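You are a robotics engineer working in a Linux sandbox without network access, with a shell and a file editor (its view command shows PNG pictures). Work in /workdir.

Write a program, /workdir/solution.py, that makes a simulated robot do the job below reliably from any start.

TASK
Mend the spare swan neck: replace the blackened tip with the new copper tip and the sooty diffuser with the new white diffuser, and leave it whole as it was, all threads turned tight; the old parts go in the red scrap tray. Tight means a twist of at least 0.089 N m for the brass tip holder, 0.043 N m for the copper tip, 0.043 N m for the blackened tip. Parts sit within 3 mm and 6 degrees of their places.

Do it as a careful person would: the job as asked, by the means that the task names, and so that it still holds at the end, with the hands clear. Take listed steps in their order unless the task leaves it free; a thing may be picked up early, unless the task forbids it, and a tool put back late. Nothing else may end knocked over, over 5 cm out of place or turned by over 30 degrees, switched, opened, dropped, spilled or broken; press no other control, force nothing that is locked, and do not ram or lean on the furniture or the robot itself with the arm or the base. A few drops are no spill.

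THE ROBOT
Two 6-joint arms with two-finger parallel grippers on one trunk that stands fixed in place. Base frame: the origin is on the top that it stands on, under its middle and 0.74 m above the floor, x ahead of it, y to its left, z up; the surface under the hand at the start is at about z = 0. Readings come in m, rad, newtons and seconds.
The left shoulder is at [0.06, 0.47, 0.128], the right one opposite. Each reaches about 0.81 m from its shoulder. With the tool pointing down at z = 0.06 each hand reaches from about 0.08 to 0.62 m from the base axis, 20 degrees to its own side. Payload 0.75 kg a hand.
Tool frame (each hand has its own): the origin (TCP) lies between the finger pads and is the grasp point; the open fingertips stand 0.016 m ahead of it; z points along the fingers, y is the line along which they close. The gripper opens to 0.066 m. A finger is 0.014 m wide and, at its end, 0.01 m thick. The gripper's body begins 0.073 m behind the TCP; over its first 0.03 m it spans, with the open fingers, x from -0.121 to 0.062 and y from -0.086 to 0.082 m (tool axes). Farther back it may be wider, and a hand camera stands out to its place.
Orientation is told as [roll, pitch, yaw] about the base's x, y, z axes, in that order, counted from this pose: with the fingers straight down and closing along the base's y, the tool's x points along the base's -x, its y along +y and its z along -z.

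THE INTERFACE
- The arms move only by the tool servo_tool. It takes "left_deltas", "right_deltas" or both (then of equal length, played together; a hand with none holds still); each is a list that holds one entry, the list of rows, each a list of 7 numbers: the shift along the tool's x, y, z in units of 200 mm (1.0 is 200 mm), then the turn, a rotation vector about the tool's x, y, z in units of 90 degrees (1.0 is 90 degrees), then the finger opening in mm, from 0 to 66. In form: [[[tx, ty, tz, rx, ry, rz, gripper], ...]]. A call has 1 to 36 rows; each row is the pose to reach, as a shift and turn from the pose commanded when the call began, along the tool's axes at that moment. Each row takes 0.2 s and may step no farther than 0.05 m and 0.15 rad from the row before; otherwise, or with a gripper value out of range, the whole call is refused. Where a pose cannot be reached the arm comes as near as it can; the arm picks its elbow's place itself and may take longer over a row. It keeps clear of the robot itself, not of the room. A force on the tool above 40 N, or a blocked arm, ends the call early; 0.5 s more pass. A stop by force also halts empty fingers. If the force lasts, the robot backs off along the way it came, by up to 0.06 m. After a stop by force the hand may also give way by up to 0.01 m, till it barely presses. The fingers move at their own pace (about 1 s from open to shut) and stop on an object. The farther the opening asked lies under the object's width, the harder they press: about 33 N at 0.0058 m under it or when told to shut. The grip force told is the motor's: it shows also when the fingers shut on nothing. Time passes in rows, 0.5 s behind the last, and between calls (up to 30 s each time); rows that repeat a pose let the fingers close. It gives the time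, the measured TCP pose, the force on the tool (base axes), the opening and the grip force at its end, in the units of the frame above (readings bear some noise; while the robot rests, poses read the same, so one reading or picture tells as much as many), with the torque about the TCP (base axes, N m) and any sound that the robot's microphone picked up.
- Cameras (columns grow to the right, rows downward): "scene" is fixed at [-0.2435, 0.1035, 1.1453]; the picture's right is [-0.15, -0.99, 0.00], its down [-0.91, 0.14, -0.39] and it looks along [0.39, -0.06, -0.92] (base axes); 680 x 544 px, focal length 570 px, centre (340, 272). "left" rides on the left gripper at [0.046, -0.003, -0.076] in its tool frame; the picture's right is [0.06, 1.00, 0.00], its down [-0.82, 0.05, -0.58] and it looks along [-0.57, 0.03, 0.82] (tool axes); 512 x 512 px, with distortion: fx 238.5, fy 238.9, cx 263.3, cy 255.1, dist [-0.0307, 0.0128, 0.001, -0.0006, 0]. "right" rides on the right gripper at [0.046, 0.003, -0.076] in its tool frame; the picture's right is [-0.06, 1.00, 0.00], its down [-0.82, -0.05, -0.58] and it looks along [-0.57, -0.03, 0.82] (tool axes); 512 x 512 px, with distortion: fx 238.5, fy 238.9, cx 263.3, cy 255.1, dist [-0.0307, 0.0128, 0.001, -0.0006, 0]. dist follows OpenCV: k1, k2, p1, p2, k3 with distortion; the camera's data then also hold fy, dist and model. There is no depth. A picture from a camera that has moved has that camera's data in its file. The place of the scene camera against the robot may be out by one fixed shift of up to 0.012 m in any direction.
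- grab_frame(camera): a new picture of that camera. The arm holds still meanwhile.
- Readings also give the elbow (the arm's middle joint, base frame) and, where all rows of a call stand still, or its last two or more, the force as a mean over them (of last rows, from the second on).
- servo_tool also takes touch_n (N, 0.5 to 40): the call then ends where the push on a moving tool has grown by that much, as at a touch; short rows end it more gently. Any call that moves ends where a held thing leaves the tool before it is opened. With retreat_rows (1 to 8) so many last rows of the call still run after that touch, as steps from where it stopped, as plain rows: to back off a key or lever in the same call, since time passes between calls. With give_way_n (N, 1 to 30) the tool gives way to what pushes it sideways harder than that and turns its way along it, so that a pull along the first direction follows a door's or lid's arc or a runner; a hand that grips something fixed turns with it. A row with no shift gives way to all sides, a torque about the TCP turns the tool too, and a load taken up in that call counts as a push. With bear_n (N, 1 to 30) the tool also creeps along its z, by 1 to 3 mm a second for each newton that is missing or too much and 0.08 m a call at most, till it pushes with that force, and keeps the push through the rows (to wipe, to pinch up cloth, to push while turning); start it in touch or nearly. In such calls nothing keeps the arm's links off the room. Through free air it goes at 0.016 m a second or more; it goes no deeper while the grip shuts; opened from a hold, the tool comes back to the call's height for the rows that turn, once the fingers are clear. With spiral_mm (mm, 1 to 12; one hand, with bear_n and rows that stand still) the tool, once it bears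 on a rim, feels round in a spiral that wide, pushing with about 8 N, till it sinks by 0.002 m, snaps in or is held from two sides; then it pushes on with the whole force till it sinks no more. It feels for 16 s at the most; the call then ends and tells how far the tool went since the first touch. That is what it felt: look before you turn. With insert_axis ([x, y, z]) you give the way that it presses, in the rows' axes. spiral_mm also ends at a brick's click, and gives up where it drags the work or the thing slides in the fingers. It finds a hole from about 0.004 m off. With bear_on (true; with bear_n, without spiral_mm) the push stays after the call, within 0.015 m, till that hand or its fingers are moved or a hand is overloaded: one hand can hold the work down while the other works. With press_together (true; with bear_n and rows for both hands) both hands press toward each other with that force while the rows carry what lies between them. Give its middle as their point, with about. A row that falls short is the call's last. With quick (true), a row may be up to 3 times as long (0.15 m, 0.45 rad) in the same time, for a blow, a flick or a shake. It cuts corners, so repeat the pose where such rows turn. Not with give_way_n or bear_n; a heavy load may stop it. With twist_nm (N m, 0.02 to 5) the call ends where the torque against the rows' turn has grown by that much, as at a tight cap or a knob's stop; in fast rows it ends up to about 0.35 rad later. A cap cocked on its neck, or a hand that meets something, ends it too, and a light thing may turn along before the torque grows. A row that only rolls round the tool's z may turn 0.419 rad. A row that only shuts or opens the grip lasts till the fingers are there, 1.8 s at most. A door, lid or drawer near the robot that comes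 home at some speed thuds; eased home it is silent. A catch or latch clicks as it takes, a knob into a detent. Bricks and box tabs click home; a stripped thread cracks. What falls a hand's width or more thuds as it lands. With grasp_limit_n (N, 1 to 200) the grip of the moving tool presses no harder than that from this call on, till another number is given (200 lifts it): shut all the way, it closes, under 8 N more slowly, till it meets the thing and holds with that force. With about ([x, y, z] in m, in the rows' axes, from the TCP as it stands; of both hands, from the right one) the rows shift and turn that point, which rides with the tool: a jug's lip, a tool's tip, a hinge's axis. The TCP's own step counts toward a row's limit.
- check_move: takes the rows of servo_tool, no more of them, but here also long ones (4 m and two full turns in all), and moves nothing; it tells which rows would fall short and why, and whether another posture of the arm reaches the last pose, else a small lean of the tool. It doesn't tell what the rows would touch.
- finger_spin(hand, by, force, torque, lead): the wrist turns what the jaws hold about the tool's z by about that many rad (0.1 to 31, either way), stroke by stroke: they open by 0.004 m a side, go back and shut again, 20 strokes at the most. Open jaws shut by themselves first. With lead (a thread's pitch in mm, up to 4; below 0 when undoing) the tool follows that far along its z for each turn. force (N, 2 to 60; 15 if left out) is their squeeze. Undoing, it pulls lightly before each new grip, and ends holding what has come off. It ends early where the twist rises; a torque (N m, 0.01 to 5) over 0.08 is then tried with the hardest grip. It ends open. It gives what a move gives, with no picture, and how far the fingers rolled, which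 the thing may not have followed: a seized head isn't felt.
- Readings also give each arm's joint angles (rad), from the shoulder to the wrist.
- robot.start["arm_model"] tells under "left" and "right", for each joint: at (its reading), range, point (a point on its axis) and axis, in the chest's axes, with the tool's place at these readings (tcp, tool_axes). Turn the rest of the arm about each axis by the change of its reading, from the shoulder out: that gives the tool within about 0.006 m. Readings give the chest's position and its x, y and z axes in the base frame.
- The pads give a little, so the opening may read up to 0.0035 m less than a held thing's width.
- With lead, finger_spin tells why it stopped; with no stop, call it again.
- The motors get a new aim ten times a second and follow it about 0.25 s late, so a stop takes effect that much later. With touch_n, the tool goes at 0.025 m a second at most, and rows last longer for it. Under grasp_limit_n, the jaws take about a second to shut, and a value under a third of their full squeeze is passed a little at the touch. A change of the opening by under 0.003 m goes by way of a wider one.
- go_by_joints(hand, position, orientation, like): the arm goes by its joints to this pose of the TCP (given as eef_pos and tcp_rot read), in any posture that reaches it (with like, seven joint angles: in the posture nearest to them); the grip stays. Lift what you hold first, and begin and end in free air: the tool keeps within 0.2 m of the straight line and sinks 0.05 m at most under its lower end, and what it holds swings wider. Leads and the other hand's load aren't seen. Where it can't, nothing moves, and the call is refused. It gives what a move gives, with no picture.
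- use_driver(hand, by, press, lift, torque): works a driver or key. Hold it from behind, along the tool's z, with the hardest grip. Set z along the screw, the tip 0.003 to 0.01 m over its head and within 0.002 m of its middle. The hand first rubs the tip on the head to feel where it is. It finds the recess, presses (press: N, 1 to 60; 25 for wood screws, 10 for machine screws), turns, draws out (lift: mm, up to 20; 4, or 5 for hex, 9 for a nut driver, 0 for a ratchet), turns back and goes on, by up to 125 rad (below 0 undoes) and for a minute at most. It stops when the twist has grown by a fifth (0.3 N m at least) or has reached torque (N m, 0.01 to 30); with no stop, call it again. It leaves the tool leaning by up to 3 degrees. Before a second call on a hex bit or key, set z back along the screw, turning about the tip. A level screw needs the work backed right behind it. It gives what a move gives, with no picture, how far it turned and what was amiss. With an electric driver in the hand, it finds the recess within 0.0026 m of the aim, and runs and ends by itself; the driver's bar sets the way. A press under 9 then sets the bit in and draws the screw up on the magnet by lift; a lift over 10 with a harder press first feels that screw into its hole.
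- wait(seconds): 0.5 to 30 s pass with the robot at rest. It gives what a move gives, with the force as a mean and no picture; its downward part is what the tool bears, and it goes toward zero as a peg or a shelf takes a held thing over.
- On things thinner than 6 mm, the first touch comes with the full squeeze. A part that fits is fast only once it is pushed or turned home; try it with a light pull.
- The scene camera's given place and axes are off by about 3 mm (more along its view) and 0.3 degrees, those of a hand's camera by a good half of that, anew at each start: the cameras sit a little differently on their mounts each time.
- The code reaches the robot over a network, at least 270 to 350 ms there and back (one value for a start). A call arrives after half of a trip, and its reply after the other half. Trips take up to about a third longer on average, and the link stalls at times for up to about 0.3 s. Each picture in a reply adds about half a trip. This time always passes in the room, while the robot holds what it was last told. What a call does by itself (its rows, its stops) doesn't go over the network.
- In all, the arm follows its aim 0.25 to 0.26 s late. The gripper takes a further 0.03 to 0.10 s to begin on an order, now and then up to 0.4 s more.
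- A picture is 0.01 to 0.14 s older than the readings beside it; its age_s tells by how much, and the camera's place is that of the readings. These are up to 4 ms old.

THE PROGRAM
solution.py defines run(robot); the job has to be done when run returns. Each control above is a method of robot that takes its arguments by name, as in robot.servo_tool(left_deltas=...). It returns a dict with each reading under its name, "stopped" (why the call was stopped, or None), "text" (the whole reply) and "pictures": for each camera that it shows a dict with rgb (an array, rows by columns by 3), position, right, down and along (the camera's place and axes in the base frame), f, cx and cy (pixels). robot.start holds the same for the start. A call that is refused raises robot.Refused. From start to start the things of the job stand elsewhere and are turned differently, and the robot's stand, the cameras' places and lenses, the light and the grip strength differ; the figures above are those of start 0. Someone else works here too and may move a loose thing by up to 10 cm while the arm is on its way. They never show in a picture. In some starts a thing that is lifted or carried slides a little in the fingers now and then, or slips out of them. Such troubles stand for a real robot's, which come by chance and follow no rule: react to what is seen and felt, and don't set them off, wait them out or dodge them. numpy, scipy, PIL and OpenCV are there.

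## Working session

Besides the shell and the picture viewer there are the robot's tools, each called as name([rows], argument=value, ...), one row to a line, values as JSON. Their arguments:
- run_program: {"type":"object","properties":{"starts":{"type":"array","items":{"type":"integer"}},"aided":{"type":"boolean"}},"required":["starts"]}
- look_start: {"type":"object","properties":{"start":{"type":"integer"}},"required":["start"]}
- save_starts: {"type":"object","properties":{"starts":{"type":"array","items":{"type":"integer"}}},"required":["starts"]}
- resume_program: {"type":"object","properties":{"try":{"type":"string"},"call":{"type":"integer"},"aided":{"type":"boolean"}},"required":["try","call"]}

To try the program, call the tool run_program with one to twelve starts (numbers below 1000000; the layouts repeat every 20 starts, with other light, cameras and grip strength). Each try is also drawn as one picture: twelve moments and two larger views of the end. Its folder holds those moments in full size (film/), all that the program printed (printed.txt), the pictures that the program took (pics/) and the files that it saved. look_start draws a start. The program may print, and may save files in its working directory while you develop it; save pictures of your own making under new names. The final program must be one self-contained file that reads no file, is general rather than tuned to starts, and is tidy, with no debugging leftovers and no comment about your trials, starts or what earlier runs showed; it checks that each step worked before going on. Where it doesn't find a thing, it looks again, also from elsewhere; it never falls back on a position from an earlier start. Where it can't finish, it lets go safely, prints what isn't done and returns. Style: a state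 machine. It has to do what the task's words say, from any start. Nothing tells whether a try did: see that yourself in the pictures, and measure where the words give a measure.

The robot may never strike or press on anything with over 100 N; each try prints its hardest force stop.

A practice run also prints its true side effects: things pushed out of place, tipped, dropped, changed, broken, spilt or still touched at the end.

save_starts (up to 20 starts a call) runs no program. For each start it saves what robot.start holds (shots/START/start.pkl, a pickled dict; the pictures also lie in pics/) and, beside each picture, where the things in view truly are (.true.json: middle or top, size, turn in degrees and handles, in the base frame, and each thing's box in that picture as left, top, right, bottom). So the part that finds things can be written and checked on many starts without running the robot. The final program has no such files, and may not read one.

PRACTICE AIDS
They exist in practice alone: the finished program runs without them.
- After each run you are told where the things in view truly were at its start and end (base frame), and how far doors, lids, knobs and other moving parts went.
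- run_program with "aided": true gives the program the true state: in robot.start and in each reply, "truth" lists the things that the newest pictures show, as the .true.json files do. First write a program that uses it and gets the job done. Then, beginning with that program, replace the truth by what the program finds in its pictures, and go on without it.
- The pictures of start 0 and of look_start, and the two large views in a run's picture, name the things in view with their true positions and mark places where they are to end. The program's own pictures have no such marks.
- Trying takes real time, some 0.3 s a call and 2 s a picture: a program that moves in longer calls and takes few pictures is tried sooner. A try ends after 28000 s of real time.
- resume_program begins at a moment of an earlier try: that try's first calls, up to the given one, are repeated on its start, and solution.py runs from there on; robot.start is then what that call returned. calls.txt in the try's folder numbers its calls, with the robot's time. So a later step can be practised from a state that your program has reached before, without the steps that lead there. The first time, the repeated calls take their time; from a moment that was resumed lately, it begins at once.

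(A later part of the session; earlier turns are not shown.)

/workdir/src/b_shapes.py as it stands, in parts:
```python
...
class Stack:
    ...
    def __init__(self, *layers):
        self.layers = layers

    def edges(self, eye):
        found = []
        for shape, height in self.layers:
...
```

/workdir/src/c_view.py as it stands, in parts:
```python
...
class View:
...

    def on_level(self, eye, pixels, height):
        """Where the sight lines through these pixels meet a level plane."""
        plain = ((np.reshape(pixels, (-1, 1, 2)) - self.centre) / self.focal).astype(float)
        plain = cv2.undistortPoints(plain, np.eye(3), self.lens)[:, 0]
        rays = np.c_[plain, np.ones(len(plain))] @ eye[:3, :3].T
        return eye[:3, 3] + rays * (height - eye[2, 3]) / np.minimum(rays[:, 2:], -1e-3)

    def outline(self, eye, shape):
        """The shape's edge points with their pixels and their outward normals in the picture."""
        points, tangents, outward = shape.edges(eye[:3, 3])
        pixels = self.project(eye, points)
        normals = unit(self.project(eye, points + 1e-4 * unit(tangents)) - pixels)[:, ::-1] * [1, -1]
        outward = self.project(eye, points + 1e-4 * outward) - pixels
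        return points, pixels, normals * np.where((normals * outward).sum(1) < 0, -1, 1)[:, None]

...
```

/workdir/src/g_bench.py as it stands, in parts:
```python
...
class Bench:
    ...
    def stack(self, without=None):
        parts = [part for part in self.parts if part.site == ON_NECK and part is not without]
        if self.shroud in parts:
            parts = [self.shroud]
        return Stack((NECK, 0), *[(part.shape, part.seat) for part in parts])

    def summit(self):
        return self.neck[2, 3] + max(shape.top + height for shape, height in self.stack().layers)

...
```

```bash
cd /workdir && cat src/h_job.py
```

```text
# --------------------------------------------------------------------------------------------- job

TRANSIT = .215  # fingertips and loads travel at this height, over everything that stands on the table
OPEN = .066
LOOKOUTS = [(.16, -.19, 1.3), (.23, -.15, 1.2), (.16, -.27, -1.3), (.25, -.36, .6), (.27, -.5, 0), (.2, -.08, -1.3)]
PARKING = grid([.24, .27, .3], [-.42, -.45, -.48, -.51, -.54, -.57], [0])
TABLE = grid(np.arange(0, .36, TILE), np.arange(-.65, .06, TILE), [0])


class Job:
    """The state machine. Each state is a method that does one step, checks it and returns the next state."""

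    def __init__(self, robot):
        self.robot, self.arm, self.bench = robot, Arm(robot), Bench()
        self.sight, bench = Sight(self.arm), self.bench
        self.plan = [(bench.shroud, self.park, 'take the shroud off'),
                     (bench.holder, self.secure, 'tighten the holder, so that it stays when the tip is undone'),
                     (bench.old_tip, self.scrap, 'scrap the blackened tip'),
                     (bench.holder, self.park, 'take the holder off'),
                     (bench.old_diffuser, self.scrap, 'scrap the sooty diffuser'),
                     (bench.new_diffuser, self.mount, 'fit the white diffuser'),
                     (bench.holder, self.mount, 'screw the holder on'),
                     (bench.new_tip, self.mount, 'screw the copper tip in'),
                     (bench.shroud, self.mount, 'push the shroud on')]
        self.setbacks = 0
        self.surveyed = False

    @property
    def part(self):
        return self.plan[0][0]

    @property
    def goal(self):
        return self.plan[0][1]

    def run(self):
        state = self.survey
        while state:
            try:
                state = state()
            except (Trouble, self.robot.Refused, np.linalg.LinAlgError) as trouble:
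                print(f'{state.__name__}: {trouble}')
                if isinstance(trouble, Slipped):
                    self.lose_part()
                self.setbacks += 1
                state = self.recover if self.setbacks < 5 else self.give_up if self.setbacks < 7 else None
        if self.plan:
            print('Not done:', '; '.join(words for _, _, words in self.plan))

    # ---- moves

    def transit_height(self):
        held = self.plan and self.part.site == HELD
        return TRANSIT + max(.016, self.part.place[2, 3] if held else 0)

    def above(self, point, height):
        """A point over this one that is not too near the arm's own foot."""
        shoulder = self.arm.chain.shoulder
        outward = (point - shoulder) * [1, 1, 0]
        return shoulder * [1, 1, 0] + unit(outward) * max(norm(outward), .19) + UP * height

    def route(self, target):
        """The way to a target: up to the transit height, across and down."""
        arm, height = self.arm, self.transit_height()
        start, end = arm.tool[:3, 3], arm.chain.true_pose(target)[:3, 3]
        if norm((end - start)[:2]) < .02 and abs(target[5] - arm.joints[5]) < .3:
            return [target]
        way = [arm.stance(self.above(start, height), arm.joints[5])] if start[2] < height - .005 else []
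        if end[2] < height - .005:
            way.append(arm.stance(self.above(end, height), target[5]))
        return way + [target]

    def travel(self, target):
        for joints in self.route(target):
            self.arm.glide(joints)

    def look_from(self, point, roll=0., lean=0.):
        self.travel(self.arm.stance(point, roll, lean))
        return self.sight.look()

    def lower(self, target, spare=.003):
        """Sinks to a little beyond the target or till it touches. Gives how far above the target it stands."""
        arm, level = self.arm, self.arm.chain.true_pose(target)[2, 3]
        for _ in range(3):
            before = arm.tool[2, 3]
            arm.glide(arm.offset(target, -UP * spare), .001, touch_n=5)
            left = arm.tool[2, 3] - level
            if left < .002 or before - arm.tool[2, 3] < .001:
                break
        arm.relax()
        return left

    def carrying(self, point, roll):
        """The stance that has the held part upright with its foot at a point."""
        held = self.part.place
        return self.arm.stance(point, roll, np.arctan2(-held[0, 2], -held[2, 2]), held[:3, 3])

    def let_go(self, site):
        part, arm = self.part, self.arm
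        if part.site == HELD:
            part.place = arm.tool @ part.place
        part.site = site
        arm.fingers(part.width + (.011 if site == SCRAPPED else .022))

    def lose_part(self):
        self.arm.least_width = 0.
        if self.part.site == HELD:
            self.part.site, self.part.place = LOOSE, pose((self.arm.tool @ self.part.place)[:3, 3] * [1, 1, 0])

    # ---- looks

    def seek(self, box, rough, views):
        """Finds a box in these views, or else from the lookouts."""
        lookouts = (self.look_from(np.array([x, y, .27]), roll) for x, y, roll in LOOKOUTS)
        for view in itertools.chain(views, lookouts):
            if view not in views:
                views.append(view)
            place = spot_box(view, box, rough, .22, tilt=0 if self.surveyed else .1)
            if place is not None:
                return place
        raise Trouble('the neck, the board or the tray is not to be seen')

    def track_neck(self, view, without=None):
        """Measures where the neck has got to: its plate roughly, and what stands on its axis finely."""
        bench = self.bench
        plate = spot_box(view, PLATE, bench.neck[:3, 3], .12)
        starts = [bench.neck]
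        if plate is not None:
            starts = sorted([plate, half_turned(PLATE, plate)], key=lambda way: -way[:3, 0] @ bench.neck[:3, 0]) + starts
        for start in starts:
            place, share = locate([view], bench.stack(without), start, (.006, .006, 0))
            if share > .4:
                bench.neck = place
                return True
        return False

    def find_neck(self, without=None):
        """Looks at the neck from just over its top, and from elsewhere if it is not there."""
        for roll in (0., 1.2, -1.2):
            point = self.bench.neck[:3, 3] * [1, 1, 0] + UP * self.transit_height()
            view = self.look_from(point, roll)
            if not self.track_neck(view, without):
                self.bench.neck = self.seek(PLATE, self.bench.neck[:3, 3], [])
            elif norm((self.bench.neck[:3, 3] - point)[:2]) < .015:
                return view
        raise Trouble('the neck is not to be seen')

    def scan_for(self, part, view):
        """Searches one picture for a loose part, on the table and on the board."""
        bench = self.bench
        board = spot_box(view, BOARD, bench.board[:3, 3], .12)
        bench.board = bench.board if board is None else board
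        tiles = [pose(point + UP * bench.board[2, 3]) for point in TABLE]
        tiles += [bench.board @ pose([x, y, .02]) for x, y in grid([-.04, 0, .04], [-.02, .02])]
        place, share = scan(view, part.shape, part.colour, tiles)
        return place if share > .55 else None

    def find_loose(self, part, views=()):
        """Finds a loose part: from over its last place, or else from the lookouts."""
        last = (self.bench.board if part.place is None else part.place)[:3, 3]
        spots = [(*self.above(last, 0)[:2], roll) for roll in (1., -1.)] + LOOKOUTS
        fresh = (self.look_from(np.array([x, y, .24]), roll) for x, y, roll in spots)
        for view in itertools.chain(views, fresh):
            place = self.scan_for(part, view)
            if place is not None:
                if part.place is not None:
                    place = pose(place[:3, 3], part.place[:3, :3])
                part.place = place
                return
        raise Trouble(f'the {part.name} is not to be seen')

    def measure_held(self, view):
        """Measures how the part sits between the fingers, and leaves it out of the view from then on."""
        part = self.part
        place, share = locate([view], part.shape, view.tool @ part.place, (.002, 0, .012))
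        if share < .4:
            raise Trouble(f'the {part.name} does not show between the fingers')
        part.place = inv(view.tool) @ place
        view.cover_shape(view.eye(place), part.shape)

    # ---- states

    def survey(self):
        """Calibrates the arm and finds everything that the job needs."""
        arm, sight, bench = self.arm, self.sight, self.bench
        arm.fingers(.012)
        narrow = self.look_from(np.array([*LOOKOUTS[0][:2], .27]), LOOKOUTS[0][2])
        arm.fingers(OPEN)
        sight.find_mount([narrow, sight.look()])
        views = [sight.look()]
        neck = self.seek(PLATE, np.array([.2, -.1, 0]), views)
        board = self.seek(BOARD, np.array([.15, -.25, 0]), views)
        for place, height, roll, lean, back in ((neck, .26, 2.3, 0, 0), (neck, .26, 1.2, .3, .07), (neck, .26, 0, 0, 0),
                                                (neck, .26, -2.3, 0, 0), (neck, .26, -1.2, .3, .07),
                                                (neck, .25, 0, .4, .12), (board, .25, 0, -.3, -.07)):
            heading = turn(UP * (arm.azimuth(place[:3, 3]) - roll))[:, 0]
            views.append(self.look_from(self.above(place[:3, 3] - back * heading, height), roll, lean))
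        low = .16 if norm((neck - board)[:2, 3]) > .14 else .25
        for roll in (1.5, -1.5):
            arm.glide(arm.stance(self.above(board[:3, 3], low), roll))
            views.append(sight.look())
        bench.neck, bench.board = sight.calibrate(views, neck, board)
        self.surveyed = True
        trays = [spot_box(view, TRAY, np.array([.15, .15, 0]), .2) for view in views]
        trays = [place for place in trays if place is not None] or [self.seek(TRAY, np.array([.15, .15, 0]), [])]
        bench.tray = min(trays, key=lambda place: sum(norm((place - other)[:2, 3]) for other in trays))
        for part in (bench.new_diffuser, bench.new_tip):
            self.find_loose(part, views[::-1])
        return self.find

    def find(self):
        """Finds the part whose turn it is."""
        arm, part = self.arm, self.part
        arm.fingers(.05)
        if part.site == ON_NECK:
            self.find_neck()
            return self.grip_mounted
        self.find_loose(part)
        views = []
        for roll in (1., -1.):
            stances = (arm.stance(self.above(part.place[:3, 3], height), roll) for height in (.14, .19, .24))
            arm.glide(next((joints for joints in stances if self.bench.room(arm.chain.true_pose(joints), OPEN) > .01),
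                           arm.stance(self.above(part.place[:3, 3], .24), roll)))
            views.append(self.sight.look())
        start = pose(part.place[:3, 3] * [1, 1, 0] + UP * (self.bench.board[2, 3] + .011), part.place[:3, :3])
        place, share = locate(views, part.shape, start, (.012, .012, .015), tilt=.03)
        if share < .5:
            raise Trouble(f'the {part.name} is not where it seemed to be')
        part.place = place
        return self.grip_loose

    def rolls(self, point, near):
        """Rolls of the hand for gripping the part, the nearest first; the holder is taken by its flats."""
        part, rolls = self.part, span(2.7, .15)
        if part is self.bench.holder:
            place = self.bench.seat(part) if part.site == ON_NECK else part.place
            flat = (self.arm.azimuth(point) - np.arctan2(place[1, 0], place[0, 0])) % (np.pi / 3)
            rolls = flat + np.arange(-3, 3) * np.pi / 3
        return sorted((roll for roll in rolls if abs(roll) < 2.85), key=lambda roll: abs(roll - near))

    def close(self):
        part, arm = self.part, self.arm
        arm.fingers(0)
        if abs(arm.width - part.width) > .0025:
            raise Trouble(f'the fingers have not closed on the {part.name}')
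        arm.least_width = part.width - .004

    def grip_mounted(self):
        arm, part = self.arm, self.part
        point = self.bench.neck[:3, 3] + UP * (part.seat + part.grip)
        roll = self.rolls(point, 0 if self.goal == self.secure or not part.pitch else 2.1 + .3 * (part.shape is TIP))[0]
        arm.fingers(part.width + .022)
        arm.glide(arm.stance(point * [1, 1, 0] + UP * (self.bench.summit() + .022), roll))
        if not self.track_neck(self.sight.look()):
            raise Trouble('the neck has moved')
        arm.settle(arm.stance(self.bench.neck[:3, 3] + UP * (part.seat + part.grip), roll))
        self.close()
        return self.secure if self.goal == self.secure else self.unscrew if part.pitch else self.lift

    def grip_loose(self):
        arm, part, bench = self.arm, self.part, self.bench
        opening = part.width + .016
        options = []
        for order, roll in enumerate(self.rolls(part.place[:3, 3], 0)):
            for lean, aside, raised in grid([0, -.2, -.35], [0, .004, -.004], [0, .013]):
                if not raised or part.shape is TIP:
                    cost = abs(roll) - 25 * lean + 1500 * abs(aside) + 1000 * raised
                    options.append((cost, roll, lean, (aside, 0, 0), part.grip + raised))
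        for _, roll, lean, held, height in sorted(options):
            grip = arm.stance(apply(part.place, UP * height), roll, lean, held)
            tool = arm.chain.true_pose(grip)
            hover = arm.offset(grip, UP * (part.shape.top - height + .026))
            if bench.room(tool, opening, part) > 0 and arm.reaches(*self.route(hover), grip):
                break
        else:
            raise Trouble(f'the hand cannot get at the {part.name}')
        arm.fingers(opening)
        self.travel(hover)
        place, share = locate([self.sight.look()], part.shape, part.place, (.004, .004, 0))
        if share < .45:
            raise Trouble(f'the {part.name} has moved')
        part.place = place
        arm.settle(arm.stance(apply(place, UP * height), roll, lean, held))
        self.close()
        return self.lift

    def regrip(self, angle):
        self.arm.fingers(self.part.width + .02)
        self.arm.roll(angle, rate=.4)
        self.close()

    def comes_away(self):
        """Pulls lightly at the part, and tells whether it follows."""
        arm = self.arm
        command, start = arm.command, arm.tool[2, 3]
        arm.glide(arm.offset(arm.joints, UP * .003), .001)
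        if arm.tool[2, 3] - start > .002:
            return True
        arm.play([command] * 2)
        return False

    def tighten(self):
        """Turns the gripped part in small steps till it bears its twist. False where the wrist runs out first."""
        arm, part, twists = self.arm, self.part, [0.]
        while arm.joints[5] < 2.8:
            step = .06 if twists[-1] > .04 else .14
            arm.roll(step, -part.pitch * step / FULL_TURN, rate=step / 2)
            twists.append(arm.reply['right_wrist_torque'][2])
            if sum(twists[-2:]) / 2 > part.twist or sum(twists[-8:]) / 8 > .7 * part.twist:
                return True
        return False

    def secure(self):
        if not self.tighten():
            raise Trouble('the holder does not get tight')
        self.let_go(ON_NECK)
        return self.next_step

    def unscrew(self):
        arm, part = self.arm, self.part
        stroke = FULL_TURN * (3 / 4 if part.shape is TIP else 2 / 3)
        for count in range(1, 10):
            arm.roll(-stroke, part.pitch * stroke / FULL_TURN)
            if count * stroke > 3.6 * FULL_TURN and self.comes_away():
                return self.lift
            self.regrip(stroke)
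        raise Trouble(f'the {part.name} does not come loose')

    def lift(self):
        arm, part, bench = self.arm, self.part, self.bench
        tool = arm.tool
        if part.site == ON_NECK:
            held = pose([0, 0, part.grip], FINGERS_DOWN)
        else:
            held = inv(tool) @ part.place
            held = pose(held[:3, 3] * [1, 0, 1], turn([0, np.arctan2(-held[0, 2], -held[2, 2]), 0]) @ FINGERS_DOWN)
        mounted, part.site, part.place = part.site == ON_NECK, HELD, held
        arm.rise(.014, .002)
        arm.rise(max(bench.summit() + .012 - (arm.tool @ held)[2, 3], .005) if mounted else .012)
        self.measure_held(self.sight.look())
        askew = abs(part.place[0, 2]) > .04 or abs(part.place[0, 3]) > .002 or part.place[2, 3] > part.grip + .007
        return self.park if askew and self.goal == self.mount else self.goal

    def park(self):
        """Stands the held part on a free spot of the table."""
        arm, part, bench = self.arm, self.part, self.bench
        spots = PARKING + UP * bench.board[2, 3]
        spot = spots[np.argmax(np.minimum(bench.distance(spots), .1) - .1 * norm(spots - spots[6], axis=1))]
        self.travel(self.carrying(spot + UP * .02, 0))
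        self.measure_held(self.sight.look())
        arm.settle(self.carrying(spot + UP * .004, 0))
        self.lower(self.carrying(spot, 0))
        self.let_go(LOOSE)
        arm.rise(part.shape.top - part.grip + .03)
        place, share = locate([self.sight.look()], part.shape, part.place, (.004, .004, 0))
        if share < .45:
            raise Trouble(f'the {part.name} does not stand where it was put')
        part.place = place
        return self.next_step if self.goal == self.park else self.find

    def scrap(self):
        """Lays the held part in the tray."""
        arm, part, bench = self.arm, self.part, self.bench
        lookout = np.array([max(bench.tray[0, 3] + .03, .2), bench.tray[1, 3] - .17, .25])
        view = self.look_from(lookout, arm.azimuth(lookout) - np.arctan2(*(bench.tray[:3, 3] - lookout)[1::-1]), .5)
        bench.tray = self.seek(TRAY, bench.tray[:3, 3], [view])
        along = bench.tray[:3, 0] * np.sign(bench.tray[1, 0])
        spot = bench.tray[:3, 3] + along * (.012 if part.shape is TIP else -.018) + UP * (.006 + part.shape.radius / 2)
        for lean, roll in grid([.5, .35, .65], [0, -.3, -.6]):
            down = arm.stance(spot, roll, lean, part.place[:3, 3])
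            over = arm.offset(down, UP * .12)
            if arm.reaches(over, down):
                break
        else:
            raise Trouble('the tray is out of reach')
        back = arm.joints
        arm.glide(over)
        arm.glide(arm.offset(down, UP * .015), .02)
        self.lower(down, .012)
        self.let_go(SCRAPPED)
        arm.glide(over)
        arm.glide(back)
        self.sight.look()
        return self.next_step

    def mount(self):
        """Sets the held part on the neck."""
        arm, part, bench = self.arm, self.part, self.bench
        roll = -2.7 if part.pitch else 0.

        def at(height):
            return self.carrying(bench.neck[:3, 3] + UP * height, roll)

        self.travel(at(TRANSIT))
        for height in (bench.summit() + .012, part.entry + .004, None):
            view = self.sight.look()
            self.measure_held(view)
            if not self.track_neck(view):
                raise Trouble('the neck has moved')
            arm.settle(at(height or part.entry + .003))
        depth = part.entry if part.pitch else part.seat + .01 * (part is bench.shroud)
        if self.lower(at(depth)) > .003:
            arm.rise(.015)
            raise Trouble(f'the {part.name} does not go on')
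        if part.pitch:
            return self.screw
        if part is bench.shroud:
            arm.glide(at(part.seat - .004), .001)
            arm.relax()
        self.let_go(ON_NECK)
        return self.check

    def screw(self):
        arm, part = self.arm, self.part
        turned = 2.7 - arm.joints[5]
        arm.roll(turned, -.002, twist_nm=.12)
        if self.comes_away():
            raise Trouble(f'the thread of the {part.name} has not caught')
        part.site = ON_NECK
        while turned < 6.5 * FULL_TURN:
            self.regrip(-np.pi / 3 * np.floor((arm.joints[5] + 2.8) / (np.pi / 3)))
            start = arm.joints[5]
            quick = min(2.7 - start, 3.3 * FULL_TURN - turned)
            ran = quick <= 0 or arm.roll(quick, -part.pitch * quick / FULL_TURN, twist_nm=.12)
            if (not ran or start + quick < 2.69) and self.tighten():
                self.let_go(ON_NECK)
                return self.check
            turned += arm.joints[5] - start
        raise Trouble(f'the {part.name} does not get tight')

    def check(self):
        """Measures whether the part sits at its height."""
        arm, part, bench = self.arm, self.part, self.bench
        arm.rise(bench.summit() + .025 - arm.tool[2, 3])
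        views = [self.sight.look()]
        point = bench.neck[:3, 3] * [1, 1, 0] + UP * (bench.summit() + .025)
        arm.glide(arm.stance(point, arm.joints[5] - 2.4 * np.sign(arm.joints[5])))
        views.append(self.sight.look())
        self.track_neck(views[-1])
        place, share = locate(views, part.shape, bench.seat(part), (.002, .002, .006))
        if share < .4 or abs(place[2, 3] - bench.seat(part)[2, 3]) > .002:
            raise Trouble(f'the {part.name} is not home')
        return self.next_step

    def next_step(self):
        print('Done:', self.plan.pop(0)[2])
        self.setbacks = 0
        return self.find if self.plan else self.withdraw

    def recover(self):
        return self.give_up

    def give_up(self):
        self.setbacks = 6
        return self.withdraw

    def withdraw(self):
        self.arm.fingers(.05)
        self.travel(self.arm.stance(np.array([.3, -.4, .28])))


def run(robot):
    Job(robot).run()
```

```bash
cd /workdir && cat dev/log.py dev/build.py; ls runs | tail -8; ls dev
```

```text
# ---- dev wrapper
import pickle as _pk, traceback as _tb, time as _time
np.set_printoptions(precision=1, suppress=True, linewidth=200)
_LOG, _IMS, _J = [], [], []
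class _Rec:
    def __init__(s, r): s.r = r; s.start = r.start; s.Refused = r.Refused; _LOG.append(('start', {}, r.start))
    def __getattr__(s, n):
        def f(**kw):
            o = getattr(s.r, n)(**kw); _LOG.append((n, kw, o))
            for l in o['text'].split('\n'):
                if 'heard' in l or 'sound' in l: print('      [%d] %s' % (len(_LOG) - 1, l[:120]))
            return o
        return f
def _crop(v, sh, P, text, size=320):
    eye = v.eye(P); px = v.outline(eye, sh)[1]
    c = (px.min(0) + px.max(0)) / 2; half = max(14, (px.max(0) - px.min(0)).max() * .65); k = size / (2 * half)
    M = np.array([[k, 0, -(c[0] - half) * k], [0, k, -(c[1] - half) * k]])
    im = cv2.warpAffine(np.clip(v.rgb[..., ::-1] * 200, 0, 255).astype(np.uint8), M, (size, size), flags=cv2.INTER_CUBIC)
    for q, s in zip(px, sample(v.clear, px)): cv2.circle(im, tuple((M @ np.r_[q, 1] * 16).astype(int)), 10, (0, 255, 0) if s > .9 else (0, 0, 255), -1, cv2.LINE_AA, 4)
    cv2.putText(im, text, (3, 16), 0, .5, (0, 255, 255), 1); _IMS.append(im)
_locate, _FITS = locate, []
def locate(views, shape, place, reach, tilt=0.):
    import sys
    P, share = _locate(views, shape, place, reach, tilt); who = sys._getframe(1).f_code.co_name
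    if who != 'scan':
        d = (inv(place) @ P)
        print('    %s [%d] at %s moved %s tilt %s share %.2f' % (who, len(_LOG) - 1, P[:3, 3] * 1000, d[:3, 3] * 1000, np.degrees(P[:2, 2]), share))
        _FITS.append((who, [v.n for v in views], [v.camera for v in views], [n for n in ('TIP', 'HOLDER', 'DIFFUSER', 'SHROUD') if globals()[n] is shape] or [([n for n in ('NECK', 'TIP', 'HOLDER', 'DIFFUSER', 'SHROUD') if globals()[n] is s][0], h) for s, h in shape.layers], P, share, _J[0].sight.mount))
        try: _crop(views[-1], shape, P, '%d %s %.2f' % (len(_LOG) - 1, who, share))
        except Exception as e: print('crop', e)
    return P, share
def _wrap(cls, name, after):
    f = getattr(cls, name)
    def g(s, *a, **k):
        n = len(_LOG); r = f(s, *a, **k); after(s, r, n); return r
    g.__name__ = name; setattr(cls, name, g)
def _truth():
    T = {}
    for n, kw, o in _LOG:
        for t in o.get('truth', []): T[t['name']] = t
    return ' '.join('%s%s/%d/%d' % (k[:5], np.round(np.array(t['centre']) * 1000).astype(int), t['yaw'], t['tilt']) for k, t in T.items() if 'centre' in t and 'tilt' in t and k[:4] not in ('neck', 'spar'))
def _state(s, r, n): print('  [%d] t=%.0f -> %s  tool %s w %.4f %s' % (len(_LOG) - 1, s.arm.reply['clock'], getattr(r, '__name__', r), s.arm.tool[:3, 3] * 1000, s.arm.width, _truth() if getattr(r, '__name__', '') in ('next_step', 'lift') else ''))
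for _n in 'survey find grip_mounted grip_loose secure unscrew lift park scrap mount screw check recover stand_up'.split():
    if hasattr(Job, _n): _wrap(Job, _n, _state)
_wrap(Job, 'tighten', lambda s, r, n: print('    tighten', r, ' '.join('%.0f' % (o['right_wrist_torque'][2] * 100) for _, _, o in _LOG[n:])))
_wrap(Job, 'lower', lambda s, r, n: print('    lower left %.1f calls %d' % (r * 1000, len(_LOG) - n), [bool(o['stopped']) for _, _, o in _LOG[n:]]))
_wrap(Job, 'comes_away', lambda s, r, n: print('    pull', r, [round(o['right_eef_pos'][2] * 1000, 1) for _, _, o in _LOG[n - 1:] if 'right_eef_pos' in o]))
_wrap(Arm, 'settle', lambda s, r, n: len(_LOG) - n > 5 and print('    settle', len(_LOG) - n))
_wrap(Sight, 'look', lambda s, r, n: setattr(r, 'n', len(_LOG) - 1))
_wrap(Sight, 'calibrate', lambda s, r, n: print('    errors', np.degrees(s.arm.chain.errors), r[0][:3, 3] * 1000, r[1][:3, 3] * 1000))
def run(robot):
    job = Job(_Rec(robot)); _J.append(job)
    try: job.run()
    except Exception: print(_tb.format_exc())
    print('cpu %.0f calls %d pics %d' % (_time.process_time(), len(_LOG), sum(n == 'grab_frame' for n, _, _ in _LOG)))
    _pk.dump(_LOG, open('log.pkl', 'wb')); _pk.dump(_FITS, open('fits.pkl', 'wb'))
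    for k in range(0, len(_IMS), 24):
        ims = _IMS[k:k + 24]; ims += [ims[0] * 0] * (-len(ims) % 6)
        cv2.imwrite('fits%d.png' % (k // 24), np.vstack([np.hstack(ims[i:i + 6]) for i in range(0, len(ims), 6)]))
import glob,sys
src=''.join(open(f).read() for f in sorted(glob.glob('/workdir/src/*.py'))).rstrip()+'\n'
open('/workdir/dev/sol.py','w').write(src)
if len(sys.argv)>1:
    open('/workdir/solution.py','w').write(src+''.join(open(f).read() for f in sys.argv[1:] if f!='final'))
030_start16
030_start19
030_start25
030_start3
030_start38
030_start7
030_start9
031_start2
V.pkl
V2.pkl
V3.pkl
arm0.py
arm1.py
base.py
build.py
c2.py
cal0.pkl
cal1.pkl
cal2.pkl
cal_s2.pkl
f1.py
f2.py
f3.py
f4.py
f5.py
f6.py
f7.py
f8.py
fing.pkl
fit.py
geo.py
kin.py
layouts.pkl
ld.py
log.py
m1.py
mont.py
plot.py
s2.py
sol.py
t1.py
t10.py
t11.py
t12.py
t13.py
t14.py
t15.py
t2.py
t3.py
t4.py
t5.py
t6.py
t7.py
t8.py
t9.py
vis.py
```

```bash
cd /workdir && python3 - <<'E'
import re
p='src/b_shapes.py'; s=open(p).read()
s=s.replace("""        self.layers = layers

""","""        self.layers = layers
        self.top = max(shape.top + height for shape, height in layers)

""")
open(p,'w').write(s)
p='src/g_bench.py'; s=open(p).read()
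s=s.replace("return self.neck[2, 3] + max(shape.top + height for shape, height in self.stack().layers)","return self.neck[2, 3] + self.stack().top")
open(p,'w').write(s)
p='src/c_view.py'; s=open(p).read()
a=s.index("    def on_level"); b=s.index("    def outline")
s=s[:a]+s[b:]
open(p,'w').write(s)
E
python3 dev/build.py dev/log.py && python3 -c "import solution"; cat runs/031_start2/printed.txt | head -30; cat dev/vis.py dev/geo.py dev/ld.py dev/f8.py
```

```text
    errors [ 0.   0.6 -0.7 -0.1  0.7 -0.2 -1.4  1. ] [173.6 -76.1  -2.9] [ 166.5 -253.3   -3. ]
  [25] t=59 -> find  tool [ 165.8 -251.5  161. ] w 0.0659 
Traceback (most recent call last):
  File "solution.py", line 1318, in run
    try: job.run()
         ~~~~~~~^^
  File "solution.py", line 840, in run
    state = state()
  File "solution.py", line 1300, in g
    n = len(_LOG); r = f(s, *a, **k); after(s, r, n); return r
                       ~^^^^^^^^^^^^
  File "solution.py", line 1016, in find
    self.find_neck()
    ~~~~~~~~~~~~~~^^
  File "solution.py", line 942, in find_neck
    if not self.track_neck(view, without):
           ~~~~~~~~~~~~~~~^^^^^^^^^^^^^^^
  File "solution.py", line 931, in track_neck
    place, share = locate([view], bench.stack(without), start, (.006, .006, 0))
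                   ~~~~~~^^^^^^^^^^^^^^^^^^^^^^^^^^^^^^^^^^^^^^^^^^^^^^^^^^^^^^
  File "solution.py", line 1289, in locate
    P, share = _locate(views, shape, place, reach, tilt); who = sys._getframe(1).f_code.co_name
               ~~~~~~~^^^^^^^^^^^^^^^^^^^^^^^^^^^^^^^^^^
  File "solution.py", line 385, in locate
    nearest = min(norm(view.eye(place)[:3, 3] - shape.top * UP) for view in views)
  File "solution.py", line 385, in <genexpr>
    nearest = min(norm(view.eye(place)[:3, 3] - shape.top * UP) for view in views)
                                                ^^^^^^^^^
AttributeError: 'Stack' object has no attribute 'top'

from sol import *
def crop(v,eye,shapes,centre,half=60,size=480,matches=()):
    u=v.project(eye,np.array(centre,float)).round().astype(int);k=size/(2*half)
    M=np.array([[k,0,-(u[0]-half)*k+(k-1)/2],[0,k,-(u[1]-half)*k+(k-1)/2]])
    im=cv2.warpAffine(np.clip(v.rgb[...,::-1]*200,0,255).astype(np.uint8),M,(size,size),flags=cv2.INTER_CUBIC)
    for sh,P in shapes:
        for q in v.outline(inv(P)@eye,sh)[1]: cv2.circle(im,tuple((M@np.r_[q,1]*16).astype(int)),12,(0,255,0),-1,cv2.LINE_AA,4)
    for m in matches:
        for q in m.pixels: cv2.circle(im,tuple((M@np.r_[q,1]*16).astype(int)),10,(255,0,255),-1,cv2.LINE_AA,4)
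    return im
def sheet(ims,c,out='/workdir/v/m.png'):
    ims=ims+[ims[0]*0]*(-len(ims)%c);cv2.imwrite(out,np.vstack([np.hstack(ims[i:i+c]) for i in range(0,len(ims),c)]))
import numpy as np, cv2, pickle
from scipy.spatial.transform import Rotation as Rot
from scipy.optimize import least_squares
from scipy.ndimage import map_coordinates
R0 = np.diag([-1., 1., -1.])
def rpy2R(rpy): return Rot.from_euler('xyz', rpy).as_matrix() @ R0
def T_(R,p):
    T=np.eye(4);T[:3,:3]=R;T[:3,3]=p;return T
def Rz(a): return Rot.from_rotvec([0,0,a]).as_matrix()
def orth(M):
    u,_,v=np.linalg.svd(M);return u@v
def camT(p): return T_(orth(np.stack([p['right'],p['down'],p['along']],1)),p['position'])
def proj(p,T,X):
    X=np.atleast_2d(X);c=(X-T[:3,3])@T[:3,:3]
    x=c[:,0]/c[:,2];y=c[:,1]/c[:,2]
    if 'dist' in p:
        k1,k2,p1,p2,k3=p['dist'];r=x*x+y*y;s=1+k1*r+k2*r*r+k3*r**3
        x,y=x*s+2*p1*x*y+p2*(r+2*x*x),y*s+p1*(r+2*y*y)+2*p2*x*y
    return np.stack([p['f']*x+p['cx'],p.get('fy',p['f'])*y+p['cy']],1)
def ray(p,T,uv):
    uv=np.atleast_2d(uv).astype(float)
    K=np.array([[p['f'],0,p['cx']],[0,p.get('fy',p['f']),p['cy']],[0,0,1]])
    n=cv2.undistortPoints(uv[:,None],K,np.array(p.get('dist',np.zeros(5)),float))[:,0]
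    return np.c_[n,np.ones(len(n))]@T[:3,:3].T
def onz(p,T,uv,z):
    d=ray(p,T,uv);return T[:3,3]+d*((z-T[2,3])/d[:,2])[:,None]
def pics(log,cam='right'):
    out=[];last=None
    for i,(n,kw,o) in enumerate(log):
        if 'right_eef_pos' in o: last=o
        if cam in o['pictures']: out.append((i,o['pictures'][cam],last,o.get('truth')))
    return out
def toolT(o,h='right'): return T_(rpy2R(o[h+'_tcp_rot']),o[h+'_eef_pos'])
def dT(x): return T_(Rot.from_rotvec(x[3:6]).as_matrix(),x[:3])
from vis import *
import pickle,time,sys
from geo import pics
np.set_printoptions(precision=2,suppress=True,linewidth=220)
L=pickle.load(open('/workdir/dev/layouts.pkl','rb'))
def maskf(v,X):
    m=np.zeros(v.clear.shape,np.uint8)
    for side,e in zip(Fingers(v.opening).sides,(-1,1)):
        u=v.project(X,side);u=np.r_[[u[1]+(u[0]-u[1])*4],u[1:3],[u[2]+(u[3]-u[2])*4],[[256+e*2000,900]]]
        cv2.fillPoly(m,[u.round().astype(np.int32)],1)
    v.clear[cv2.dilate(m,np.ones((7,7)))>0]=0
def survey(r,X):
    log=pickle.load(open(f'/workdir/runs/030_start{r}/log.pkl','rb'));ch=Chain(log[0][2])
    V=[View(p,read_joints(ch,o),o['right_width']) for i,p,o,_ in pics(log)[2:]]
    for v in V: maskf(v,X)
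    return ch,V
BOX=[PLATE,BOARD]
SP=np.r_[.03,[.05]*5,.05,.05,[.002]*3,[.003]*3,[.05,.05,.2]*2]
def parts(x,X,P0): return x[:8],X@nudge(x[8:14]),[P@on_table(*x[14+3*i:17+3*i]) for i,P in enumerate(P0)]
def bary(sh,pts):
    p=np.c_[norm(pts[:,:2],axis=1),pts[:,2]];A=sh.profile[:-1];d=sh.profile[1:]-A
    f=(((p[:,None]-A)*d).sum(2)/(d*d).sum(1)).clip(0,1);j=norm(A+f[...,None]*d-p[:,None],axis=2).argmin(1);f=f[np.arange(len(p)),j]
    W=np.zeros((len(p),len(sh.profile)));W[np.arange(len(p)),j]=1-f;W[np.arange(len(p)),j+1]=f
    return W,unit(pts[:,:2])
def morph(b,prof):
    p=b[0]@prof;return np.c_[b[1]*p[:,:1],p[:,1]]
def err(m,eye,pts): return ((m.view.project(eye,pts)-m.pixels)*m.normals).sum(1)
from ld import *
R=pickle.load(open('cal0.pkl','rb'));C=pickle.load(open('cal1.pkl','rb'));G=[]
SH=Lathe([(13.5,0),(13.5,60),(11,84),(8.3,84),(12,60),(12,0)],(2,3),(0,1))
DF=Lathe([(10,0),(10,16),(5,16),(5,0)],(1,2),(0,))
out={}
for r,(X,P0,x) in list(R.items())[::2]:
    ch,V=survey(r,X);fing=[v.match(X,Fingers(v.opening),2) for v in V[::3]];T=L[r%20]
    def geo(m,b,g):
        B=BOX[b];g=g[4*b:4*b+4];s=(m.points-(B.low+B.high)/2)/(B.high-B.low)
        return m.points+s*[g[0],g[1],0]+np.outer((s[:,2]+.5)*g[2]+(.5-s[:,2])*g[3],UP)
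    def eyes(y):
        e,M,P=parts(y[:20],X,P0);return [shifted(ch.true_pose(v.joints,e),UP*y[28])@M for v in V],M,P
    e,M,P=parts(x,X,P0);sgn=np.sign(apply(inv(P[1]),T['white diffuser']['centre'])[0])
    def places(y,P): return [P[0]@pose([y[29],y[30],.112]),P[1]@pose([sgn*.028+y[31],y[32],.02])]
    def prof(y):
        a=SH.profile.copy();a[:4,0]+=y[33:37];a[1,1]+=y[37];b=DF.profile.copy();b[:2,0]+=y[38];b[2,0]+=y[39];b[1:3,1]+=y[40];return a,b
    def res(y,sep=False):
        E,M,P=eyes(y);Q=places(y,P);pr=prof(y)
        r=[err(m,inv(P[b])@E[k],geo(m,b,y[20:])) for k,b,m in O]+[err(m,inv(Q[b])@E[k],morph(w,pr[b])) for (k,b,m),w in zip(O2,W)]
        return r if sep else np.concatenate(r+[m.errors(M) for m in fing])
    y=np.r_[C[r][1],np.zeros(8)]
    for w in (3,2,2):
        E,M,P=eyes(y);Q=places(y,P)
        O=[(k,b,v.match(inv(P[b])@E[k],BOX[b],w)) for k,v in enumerate(V) for b in(0,1)]
        O2=[(k,b,v.match(inv(Q[b])@E[k],(SH,DF)[b],w)) for k,v in enumerate(V) for b in(0,1)];W=[bary((SH,DF)[b],m.points) for k,b,m in O2]
        y=robust_fit(res,y,np.r_[SP*3,[.01]*21],rounds=2,scale=w/5)
    G.append(y[20:]);E,M,P=eyes(y);out[r]=(X,y,E,P,places(y,P))
    print(r,np.degrees(y[:8]),y[8:11]*1000,y[20:28]*1000,y[28:33]*1000,y[33:]*1000);print('    ',' '.join('%.2f'%np.median(abs(e)) if len(e)>30 else '-' for e in res(y,True)))
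    print('    ',[(apply(Q[b],[0,0,0])[:2]-T[n]['centre'][:2])*1000 for b,n in enumerate(('nickel gas shroud','white diffuser'))])
print(np.median(G,0)*1000,np.std(G,0)*1000)
pickle.dump(out,open('cal2.pkl','wb'))
```

run_program(starts=[2,4,6], aided=true)

```text
start 2: the program ran to its end; ended at 1059 s after 457 calls; force stops 0; side effects: none; picture: runs/032_start2/film.png
truly, at the start (base frame, m): swan neck holder middle [0.197, -0.062, 0.075], turned -143.0 degrees; white diffuser middle [0.168, -0.227, 0.028], turned -92.0 degrees; copper tip middle [0.087, -0.198, 0.015], turned -148.0 degrees; nickel gas shroud middle [0.176, -0.078, 0.154], turned -143.0 degrees; blackened tip middle [0.176, -0.078, 0.179], turned -143.0 degrees; red scrap tray top [0.137, 0.149, 0.004], turned -69.0 degrees; spares board middle [0.167, -0.255, 0.013], turned -92.0 degrees; neck leaflet middle [0.449, -0.071, 0.133], turned -101.0 degrees
truly, at the end (base frame, m): swan neck holder middle [0.195, -0.064, 0.075], turned -142.0 degrees; white diffuser middle [0.175, -0.081, 0.136], turned -50.0 degrees; brass tip holder middle [0.175, -0.08, 0.157], turned 171.0 degrees; copper tip middle [0.175, -0.08, 0.179], turned -30.0 degrees; nickel gas shroud middle [0.271, -0.421, 0.042], turned 157.0 degrees; blackened tip middle [0.131, 0.154, 0.009], turned -6.0 degrees; sooty diffuser middle [0.143, 0.137, 0.012], turned -133.0 degrees; red scrap tray top [0.137, 0.153, 0.004], turned -70.0 degrees; spares board middle [0.167, -0.254, 0.013], turned -92.0 degrees; neck leaflet middle [0.449, -0.071, 0.133], turned -101.0 degrees
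 calls 2 [True, False]
  [380] t=891 -> screw  tool [171.9 -78.9 189.6] w 0.0086 
    pull False [187.1, 187.1, 187.1]
    tighten False 6 1 5 3 5
    tighten True -2 3 -1 2 3 3 4 0 0 7 1 3 2 -5 1 4 -1 6 1 0 4 2 2 3 3 5 3 5 8 8 8 12
  [439] t=1007 -> check  tool [172.  -79.1 186.1] w 0.0306 
    track_neck [443] at [171.8 -79.1  -3.5] moved [ 0.3 -0.6 -0. ] tilt [ 0. -0.] share 0.72
    check [443] at [171.7 -79.  159.8] moved [-0.2  0.  -0.7] tilt [ 0. -0.] share 0.84
  [443] t=1016 -> next_step  tool [172.1 -79.4 213.6] w 0.0306 swan [195 -64  75]/-142/0 white[175 -81 136]/-50/0 coppe[175 -80 179]/-30/0 nicke[ 271 -421   42]/157/0 black[131 154   9]/-6/90 red s[137 153  14]/-70/0 brass[175 -80 157]/171/0 sooty[143 137  12]/-133/0
Done: screw the copper tip in
Traceback (most recent call last):
  File "solution.py", line 1312, in run
    try: job.run()
         ~~~~~~~^^
  File "solution.py", line 834, in run
    state = state()
  File "solution.py", line 1294, in g
    n = len(_LOG); r = f(s, *a, **k); after(s, r, n); return r
                       ~^^^^^^^^^^^^
  File "solution.py", line 1020, in find
    place, share = locate(views, part.shape, start, (.012, .012, .015), tilt=.03)
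                   ~~~~~~^^^^^^^^^^^^^^^^^^^^^^^^^^^^^^^^^^^^^^^^^^^^^^^^^^^^^^^^
  File "solution.py", line 1283, in locate
    P, share = _locate(views, shape, place, reach, tilt); who = sys._getframe(1).f_code.co_name
               ~~~~~~~^^^^^^^^^^^^^^^^^^^^^^^^^^^^^^^^^^
  File "solution.py", line 381, in locate
    scores = sum(view.support(view.eye(place), shape, shifts, 1.3) for view in views)
  File "solution.py", line 381, in <genexpr>
    scores = sum(view.support(view.eye(place), shape, shifts, 1.3) for view in views)
                 ~~~~~~~~~~~~^^^^^^^^^^^^^^^^^^^^^^^^^^^^^^^^^^^^^
  File "solution.py", line 327, in support
    inner, outer = (sample(image, pixels + normals * side * blur) for side in (-1, 1))
    ^^^^^^^^^^^^
  File "solution.py", line 327, in <genexpr>
    inner, outer = (sample(image, pixels + normals * side * blur) for side in (-1, 1))
                    ~~~~~~^^^^^^^^^^^^^^^^^^^^^^^^^^^^^^^^^^^^^^^
  File "solution.py", line 252, in sample
    values = cv2.remap(image, padded, None, cv2.INTER_LINEAR)
cv2.error: OpenCV(4.12.0) /io/opencv/modules/imgproc/src/imgwarp.cpp:1713: error: (-215:Assertion failed) dst.cols < SHRT_MAX && dst.rows < SHRT_MAX && src.cols < SHRT_MAX && src.rows < SHRT_MAX in function 'remap'


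cpu 49 calls 458 pics 70

start 4: the program ran to its end; ended at 504 s after 195 calls; force stops 0; side effects: tn old diffuser was dropped, not set down; picture: runs/032_start4/film.png
truly, at the start (base frame, m): swan neck holder middle [0.226, -0.046, 0.075], turned -75.0 degrees; white diffuser middle [0.145, -0.201, 0.028], turned -109.0 degrees; copper tip middle [0.038, -0.262, 0.015], turned -25.0 degrees; nickel gas shroud middle [0.233, -0.072, 0.154], turned -75.0 degrees; blackened tip middle [0.233, -0.072, 0.179], turned -75.0 degrees; red scrap tray top [0.126, 0.138, 0.004], turned -86.0 degrees; neck leaflet middle [0.45, -0.092, 0.133], turned -86.0 degrees; spares board middle [0.135, -0.227, 0.013], turned -109.0 degrees
truly, at the end (base frame, m): swan neck holder middle [0.226, -0.046, 0.075], turned -75.0 degrees; white diffuser middle [0.145, -0.201, 0.028], turned -109.0 degrees; brass tip holder middle [0.267, -0.546, 0.013], turned -51.0 degrees; copper tip middle [0.038, -0.262, 0.015], turned -25.0 degrees; nickel gas shroud middle [0.269, -0.428, 0.042], turned -129.0 degrees; blackened tip middle [0.127, 0.136, 0.009], turned -8.0 degrees; sooty diffuser middle [0.206, -0.089, 0.029], turned 18.0 degrees; red scrap tray top [0.125, 0.139, 0.004], turned -86.0 degrees; spares board middle [0.135, -0.227, 0.013], turned -109.0 degrees; neck leaflet middle [0.45, -0.092, 0.133], turned -86.0 degrees
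 white[ 145 -201   28]/-109/0 coppe[  38 -262   15]/-25/0 nicke[ 269 -428   42]/-129/0 black[127 136   9]/-8/90 red s[125 139  14]/-86/0 brass[233 -72 157]/-86/0 sooty[233 -72 136]/-75/0
Done: scrap the blackened tip
    track_neck [114] at [226.  -63.8  -3.9] moved [ 0.8 -0.1  0. ] tilt [-0. -0.] share 0.63
  [114] t=287 -> grip_mounted  tool [225.8 -64.1 231. ] w 0.0505 
    track_neck [117] at [225.5 -63.8  -3.9] moved [ 0.4  0.2 -0. ] tilt [-0.  0.] share 0.74
  [120] t=301 -> unscrew  tool [225.2 -63.2 163.2] w 0.0145 
    pull False [173.4, 173.4, 173.4]
    pull True [173.4, 175.9]
  [148] t=393 -> lift  tool [225.7 -63.9 173.1] w 0.0138 swan [226 -46  75]/-75/0 white[ 145 -201   28]/-109/0 coppe[  38 -262   15]/-25/0 nicke[ 269 -428   42]/-129/0 black[127 136   9]/-8/90 red s[125 139  14]/-86/0 brass[233 -71 165]/164/1 sooty[233 -72 136]/-75/0
    measure_held [151] at [226.7 -64.6 164.5] moved [-0.7 -0.  -1.8] tilt [-0.1 -0.3] share 0.49
  [151] t=398 -> park  tool [226.  -64.9 189.3] w 0.0138 
    measure_held [156] at [ 270.5 -539.8   15.2] moved [ 0.2  0.  -0.3] tilt [ 0.2 -0.1] share 0.79
    lower left 0.9 calls 2 [True, False]
    park [164] at [ 268.  -539.3   -3.3] moved [-0.3  0.  -0. ] tilt [ 0.3 -0.1] share 0.84
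  [164] t=426 -> next_step  tool [ 268.  -539.4   53.9] w 0.0355 swan [226 -46  75]/-75/0 white[ 145 -201   28]/-109/0 coppe[  38 -262   15]/-25/0 nicke[ 269 -428   42]/-129/0 black[127 136   9]/-8/90 brass[ 267 -546   13]/-51/0 sooty[233 -72 136]/-75/0
Done: take the holder off
    track_neck [168] at [226.2 -63.7  -3.9] moved [0.2 0.2 0. ] tilt [-0. -0.] share 0.70
  [168] t=435 -> grip_mounted  tool [224.9 -64.9 232.7] w 0.0499 
    track_neck [171] at [225.6 -64.1  -3.9] moved [ 0.2  0.3 -0. ] tilt [-0. -0.] share 0.71
  [175] t=448 -> lift  tool [225.8 -64.7 143.7] w 0.0182 swan [226 -46  75]/-75/0 white[ 145 -201   28]/-109/0 coppe[  38 -262   15]/-25/0 nicke[ 269 -428   42]/-129/0 black[127 136   9]/-8/90 red s[125 139  14]/-86/0 brass[ 267 -546   13]/-51/0 sooty[234 -72 136]/-75/0
    measure_held [178] at [224.5 -64.  157.8] moved [ 0.6 -0.  -0.7] tilt [-0.1 -0.3] share 0.75
  [178] t=453 -> scrap  tool [224.3 -64.6 177.4] w 0.0182 
scrap: the neck, the board or the tray is not to be seen
  [193] t=495 -> give_up  tool [200.1 -82.3 269.9] w 0.0182 
      [194] heard: thud
Not done: scrap the sooty diffuser; fit the white diffuser; screw the holder on; screw the copper tip in; push the shroud on
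cpu 21 calls 196 pics 39

start 6: the program ran to its end; ended at 1011 s after 447 calls; force stops 0; side effects: none; picture: runs/032_start6/film.png
truly, at the start (base frame, m): swan neck holder middle [0.181, -0.037, 0.075], turned -45.0 degrees; white diffuser middle [0.141, -0.251, 0.028], turned -107.0 degrees; copper tip middle [0.222, -0.339, 0.015], turned -68.0 degrees; nickel gas shroud middle [0.2, -0.055, 0.154], turned -45.0 degrees; blackened tip middle [0.2, -0.055, 0.179], turned -45.0 degrees; red scrap tray top [0.167, 0.16, 0.004], turned -86.0 degrees; spares board middle [0.133, -0.278, 0.013], turned -107.0 degrees
truly, at the end (base frame, m): swan neck holder middle [0.181, -0.038, 0.075], turned -45.0 degrees; white diffuser middle [0.2, -0.057, 0.136], turned -105.0 degrees; brass tip holder middle [0.2, -0.056, 0.157], turned -74.0 degrees; copper tip middle [0.2, -0.056, 0.179], turned 106.0 degrees; nickel gas shroud middle [0.264, -0.452, 0.042], turned -103.0 degrees; blackened tip middle [0.165, 0.166, 0.009], turned -12.0 degrees; sooty diffuser middle [0.171, 0.143, 0.015], turned -37.0 degrees; red scrap tray top [0.167, 0.162, 0.004], turned -86.0 degrees; spares board middle [0.132, -0.278, 0.013], turned -107.0 degrees
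calls 2 [True, False]
  [375] t=862 -> screw  tool [201.2 -53.2 192.7] w 0.0083 
    pull False [190.6, 190.7, 190.6]
    tighten False 1 0 -1 0
    tighten True 4 3 3 5 -2 1 3 1 4 1 7 1 3 2 3 4 3 3 2 3 2 3 2 0 0 -1 0 7 8 7 5 8 8 10
  [435] t=980 -> check  tool [200.8 -53.2 189.3] w 0.0305 
    track_neck [439] at [201.4 -53.3  -1. ] moved [ 0.2 -0.6  0. ] tilt [-0. -0.] share 0.66
    check [439] at [201.3 -53.1 162.5] moved [ 0.1  0.2 -0.6] tilt [-0. -0.] share 0.84
  [439] t=989 -> next_step  tool [202.1 -53.4 219.6] w 0.0305 swan [181 -38  75]/-45/0 white[200 -57 136]/-105/0 coppe[200 -56 179]/106/0 nicke[ 264 -452   42]/-103/0 black[165 166   9]/-12/90 red s[167 162  14]/-86/0 brass[200 -56 157]/-74/0 sooty[171 143  15]/-37/25
Done: screw the copper tip in
Traceback (most recent call last):
  File "solution.py", line 1312, in run
    try: job.run()
         ~~~~~~~^^
  File "solution.py", line 834, in run
    state = state()
  File "solution.py", line 1294, in g
    n = len(_LOG); r = f(s, *a, **k); after(s, r, n); return r
                       ~^^^^^^^^^^^^
  File "solution.py", line 1020, in find
    place, share = locate(views, part.shape, start, (.012, .012, .015), tilt=.03)
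                   ~~~~~~^^^^^^^^^^^^^^^^^^^^^^^^^^^^^^^^^^^^^^^^^^^^^^^^^^^^^^^^
  File "solution.py", line 1283, in locate
    P, share = _locate(views, shape, place, reach, tilt); who = sys._getframe(1).f_code.co_name
               ~~~~~~~^^^^^^^^^^^^^^^^^^^^^^^^^^^^^^^^^^
  File "solution.py", line 381, in locate
    scores = sum(view.support(view.eye(place), shape, shifts, 1.3) for view in views)
  File "solution.py", line 381, in <genexpr>
    scores = sum(view.support(view.eye(place), shape, shifts, 1.3) for view in views)
                 ~~~~~~~~~~~~^^^^^^^^^^^^^^^^^^^^^^^^^^^^^^^^^^^^^
  File "solution.py", line 327, in support
    inner, outer = (sample(image, pixels + normals * side * blur) for side in (-1, 1))
    ^^^^^^^^^^^^
  File "solution.py", line 327, in <genexpr>
    inner, outer = (sample(image, pixels + normals * side * blur) for side in (-1, 1))
                    ~~~~~~^^^^^^^^^^^^^^^^^^^^^^^^^^^^^^^^^^^^^^^
  File "solution.py", line 252, in sample
    values = cv2.remap(image, padded, None, cv2.INTER_LINEAR)
cv2.error: OpenCV(4.12.0) /io/opencv/modules/imgproc/src/imgwarp.cpp:1713: error: (-215:Assertion failed) dst.cols < SHRT_MAX && dst.rows < SHRT_MAX && src.cols < SHRT_MAX && src.rows < SHRT_MAX in function 'remap'


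cpu 47 calls 448 pics 67
```

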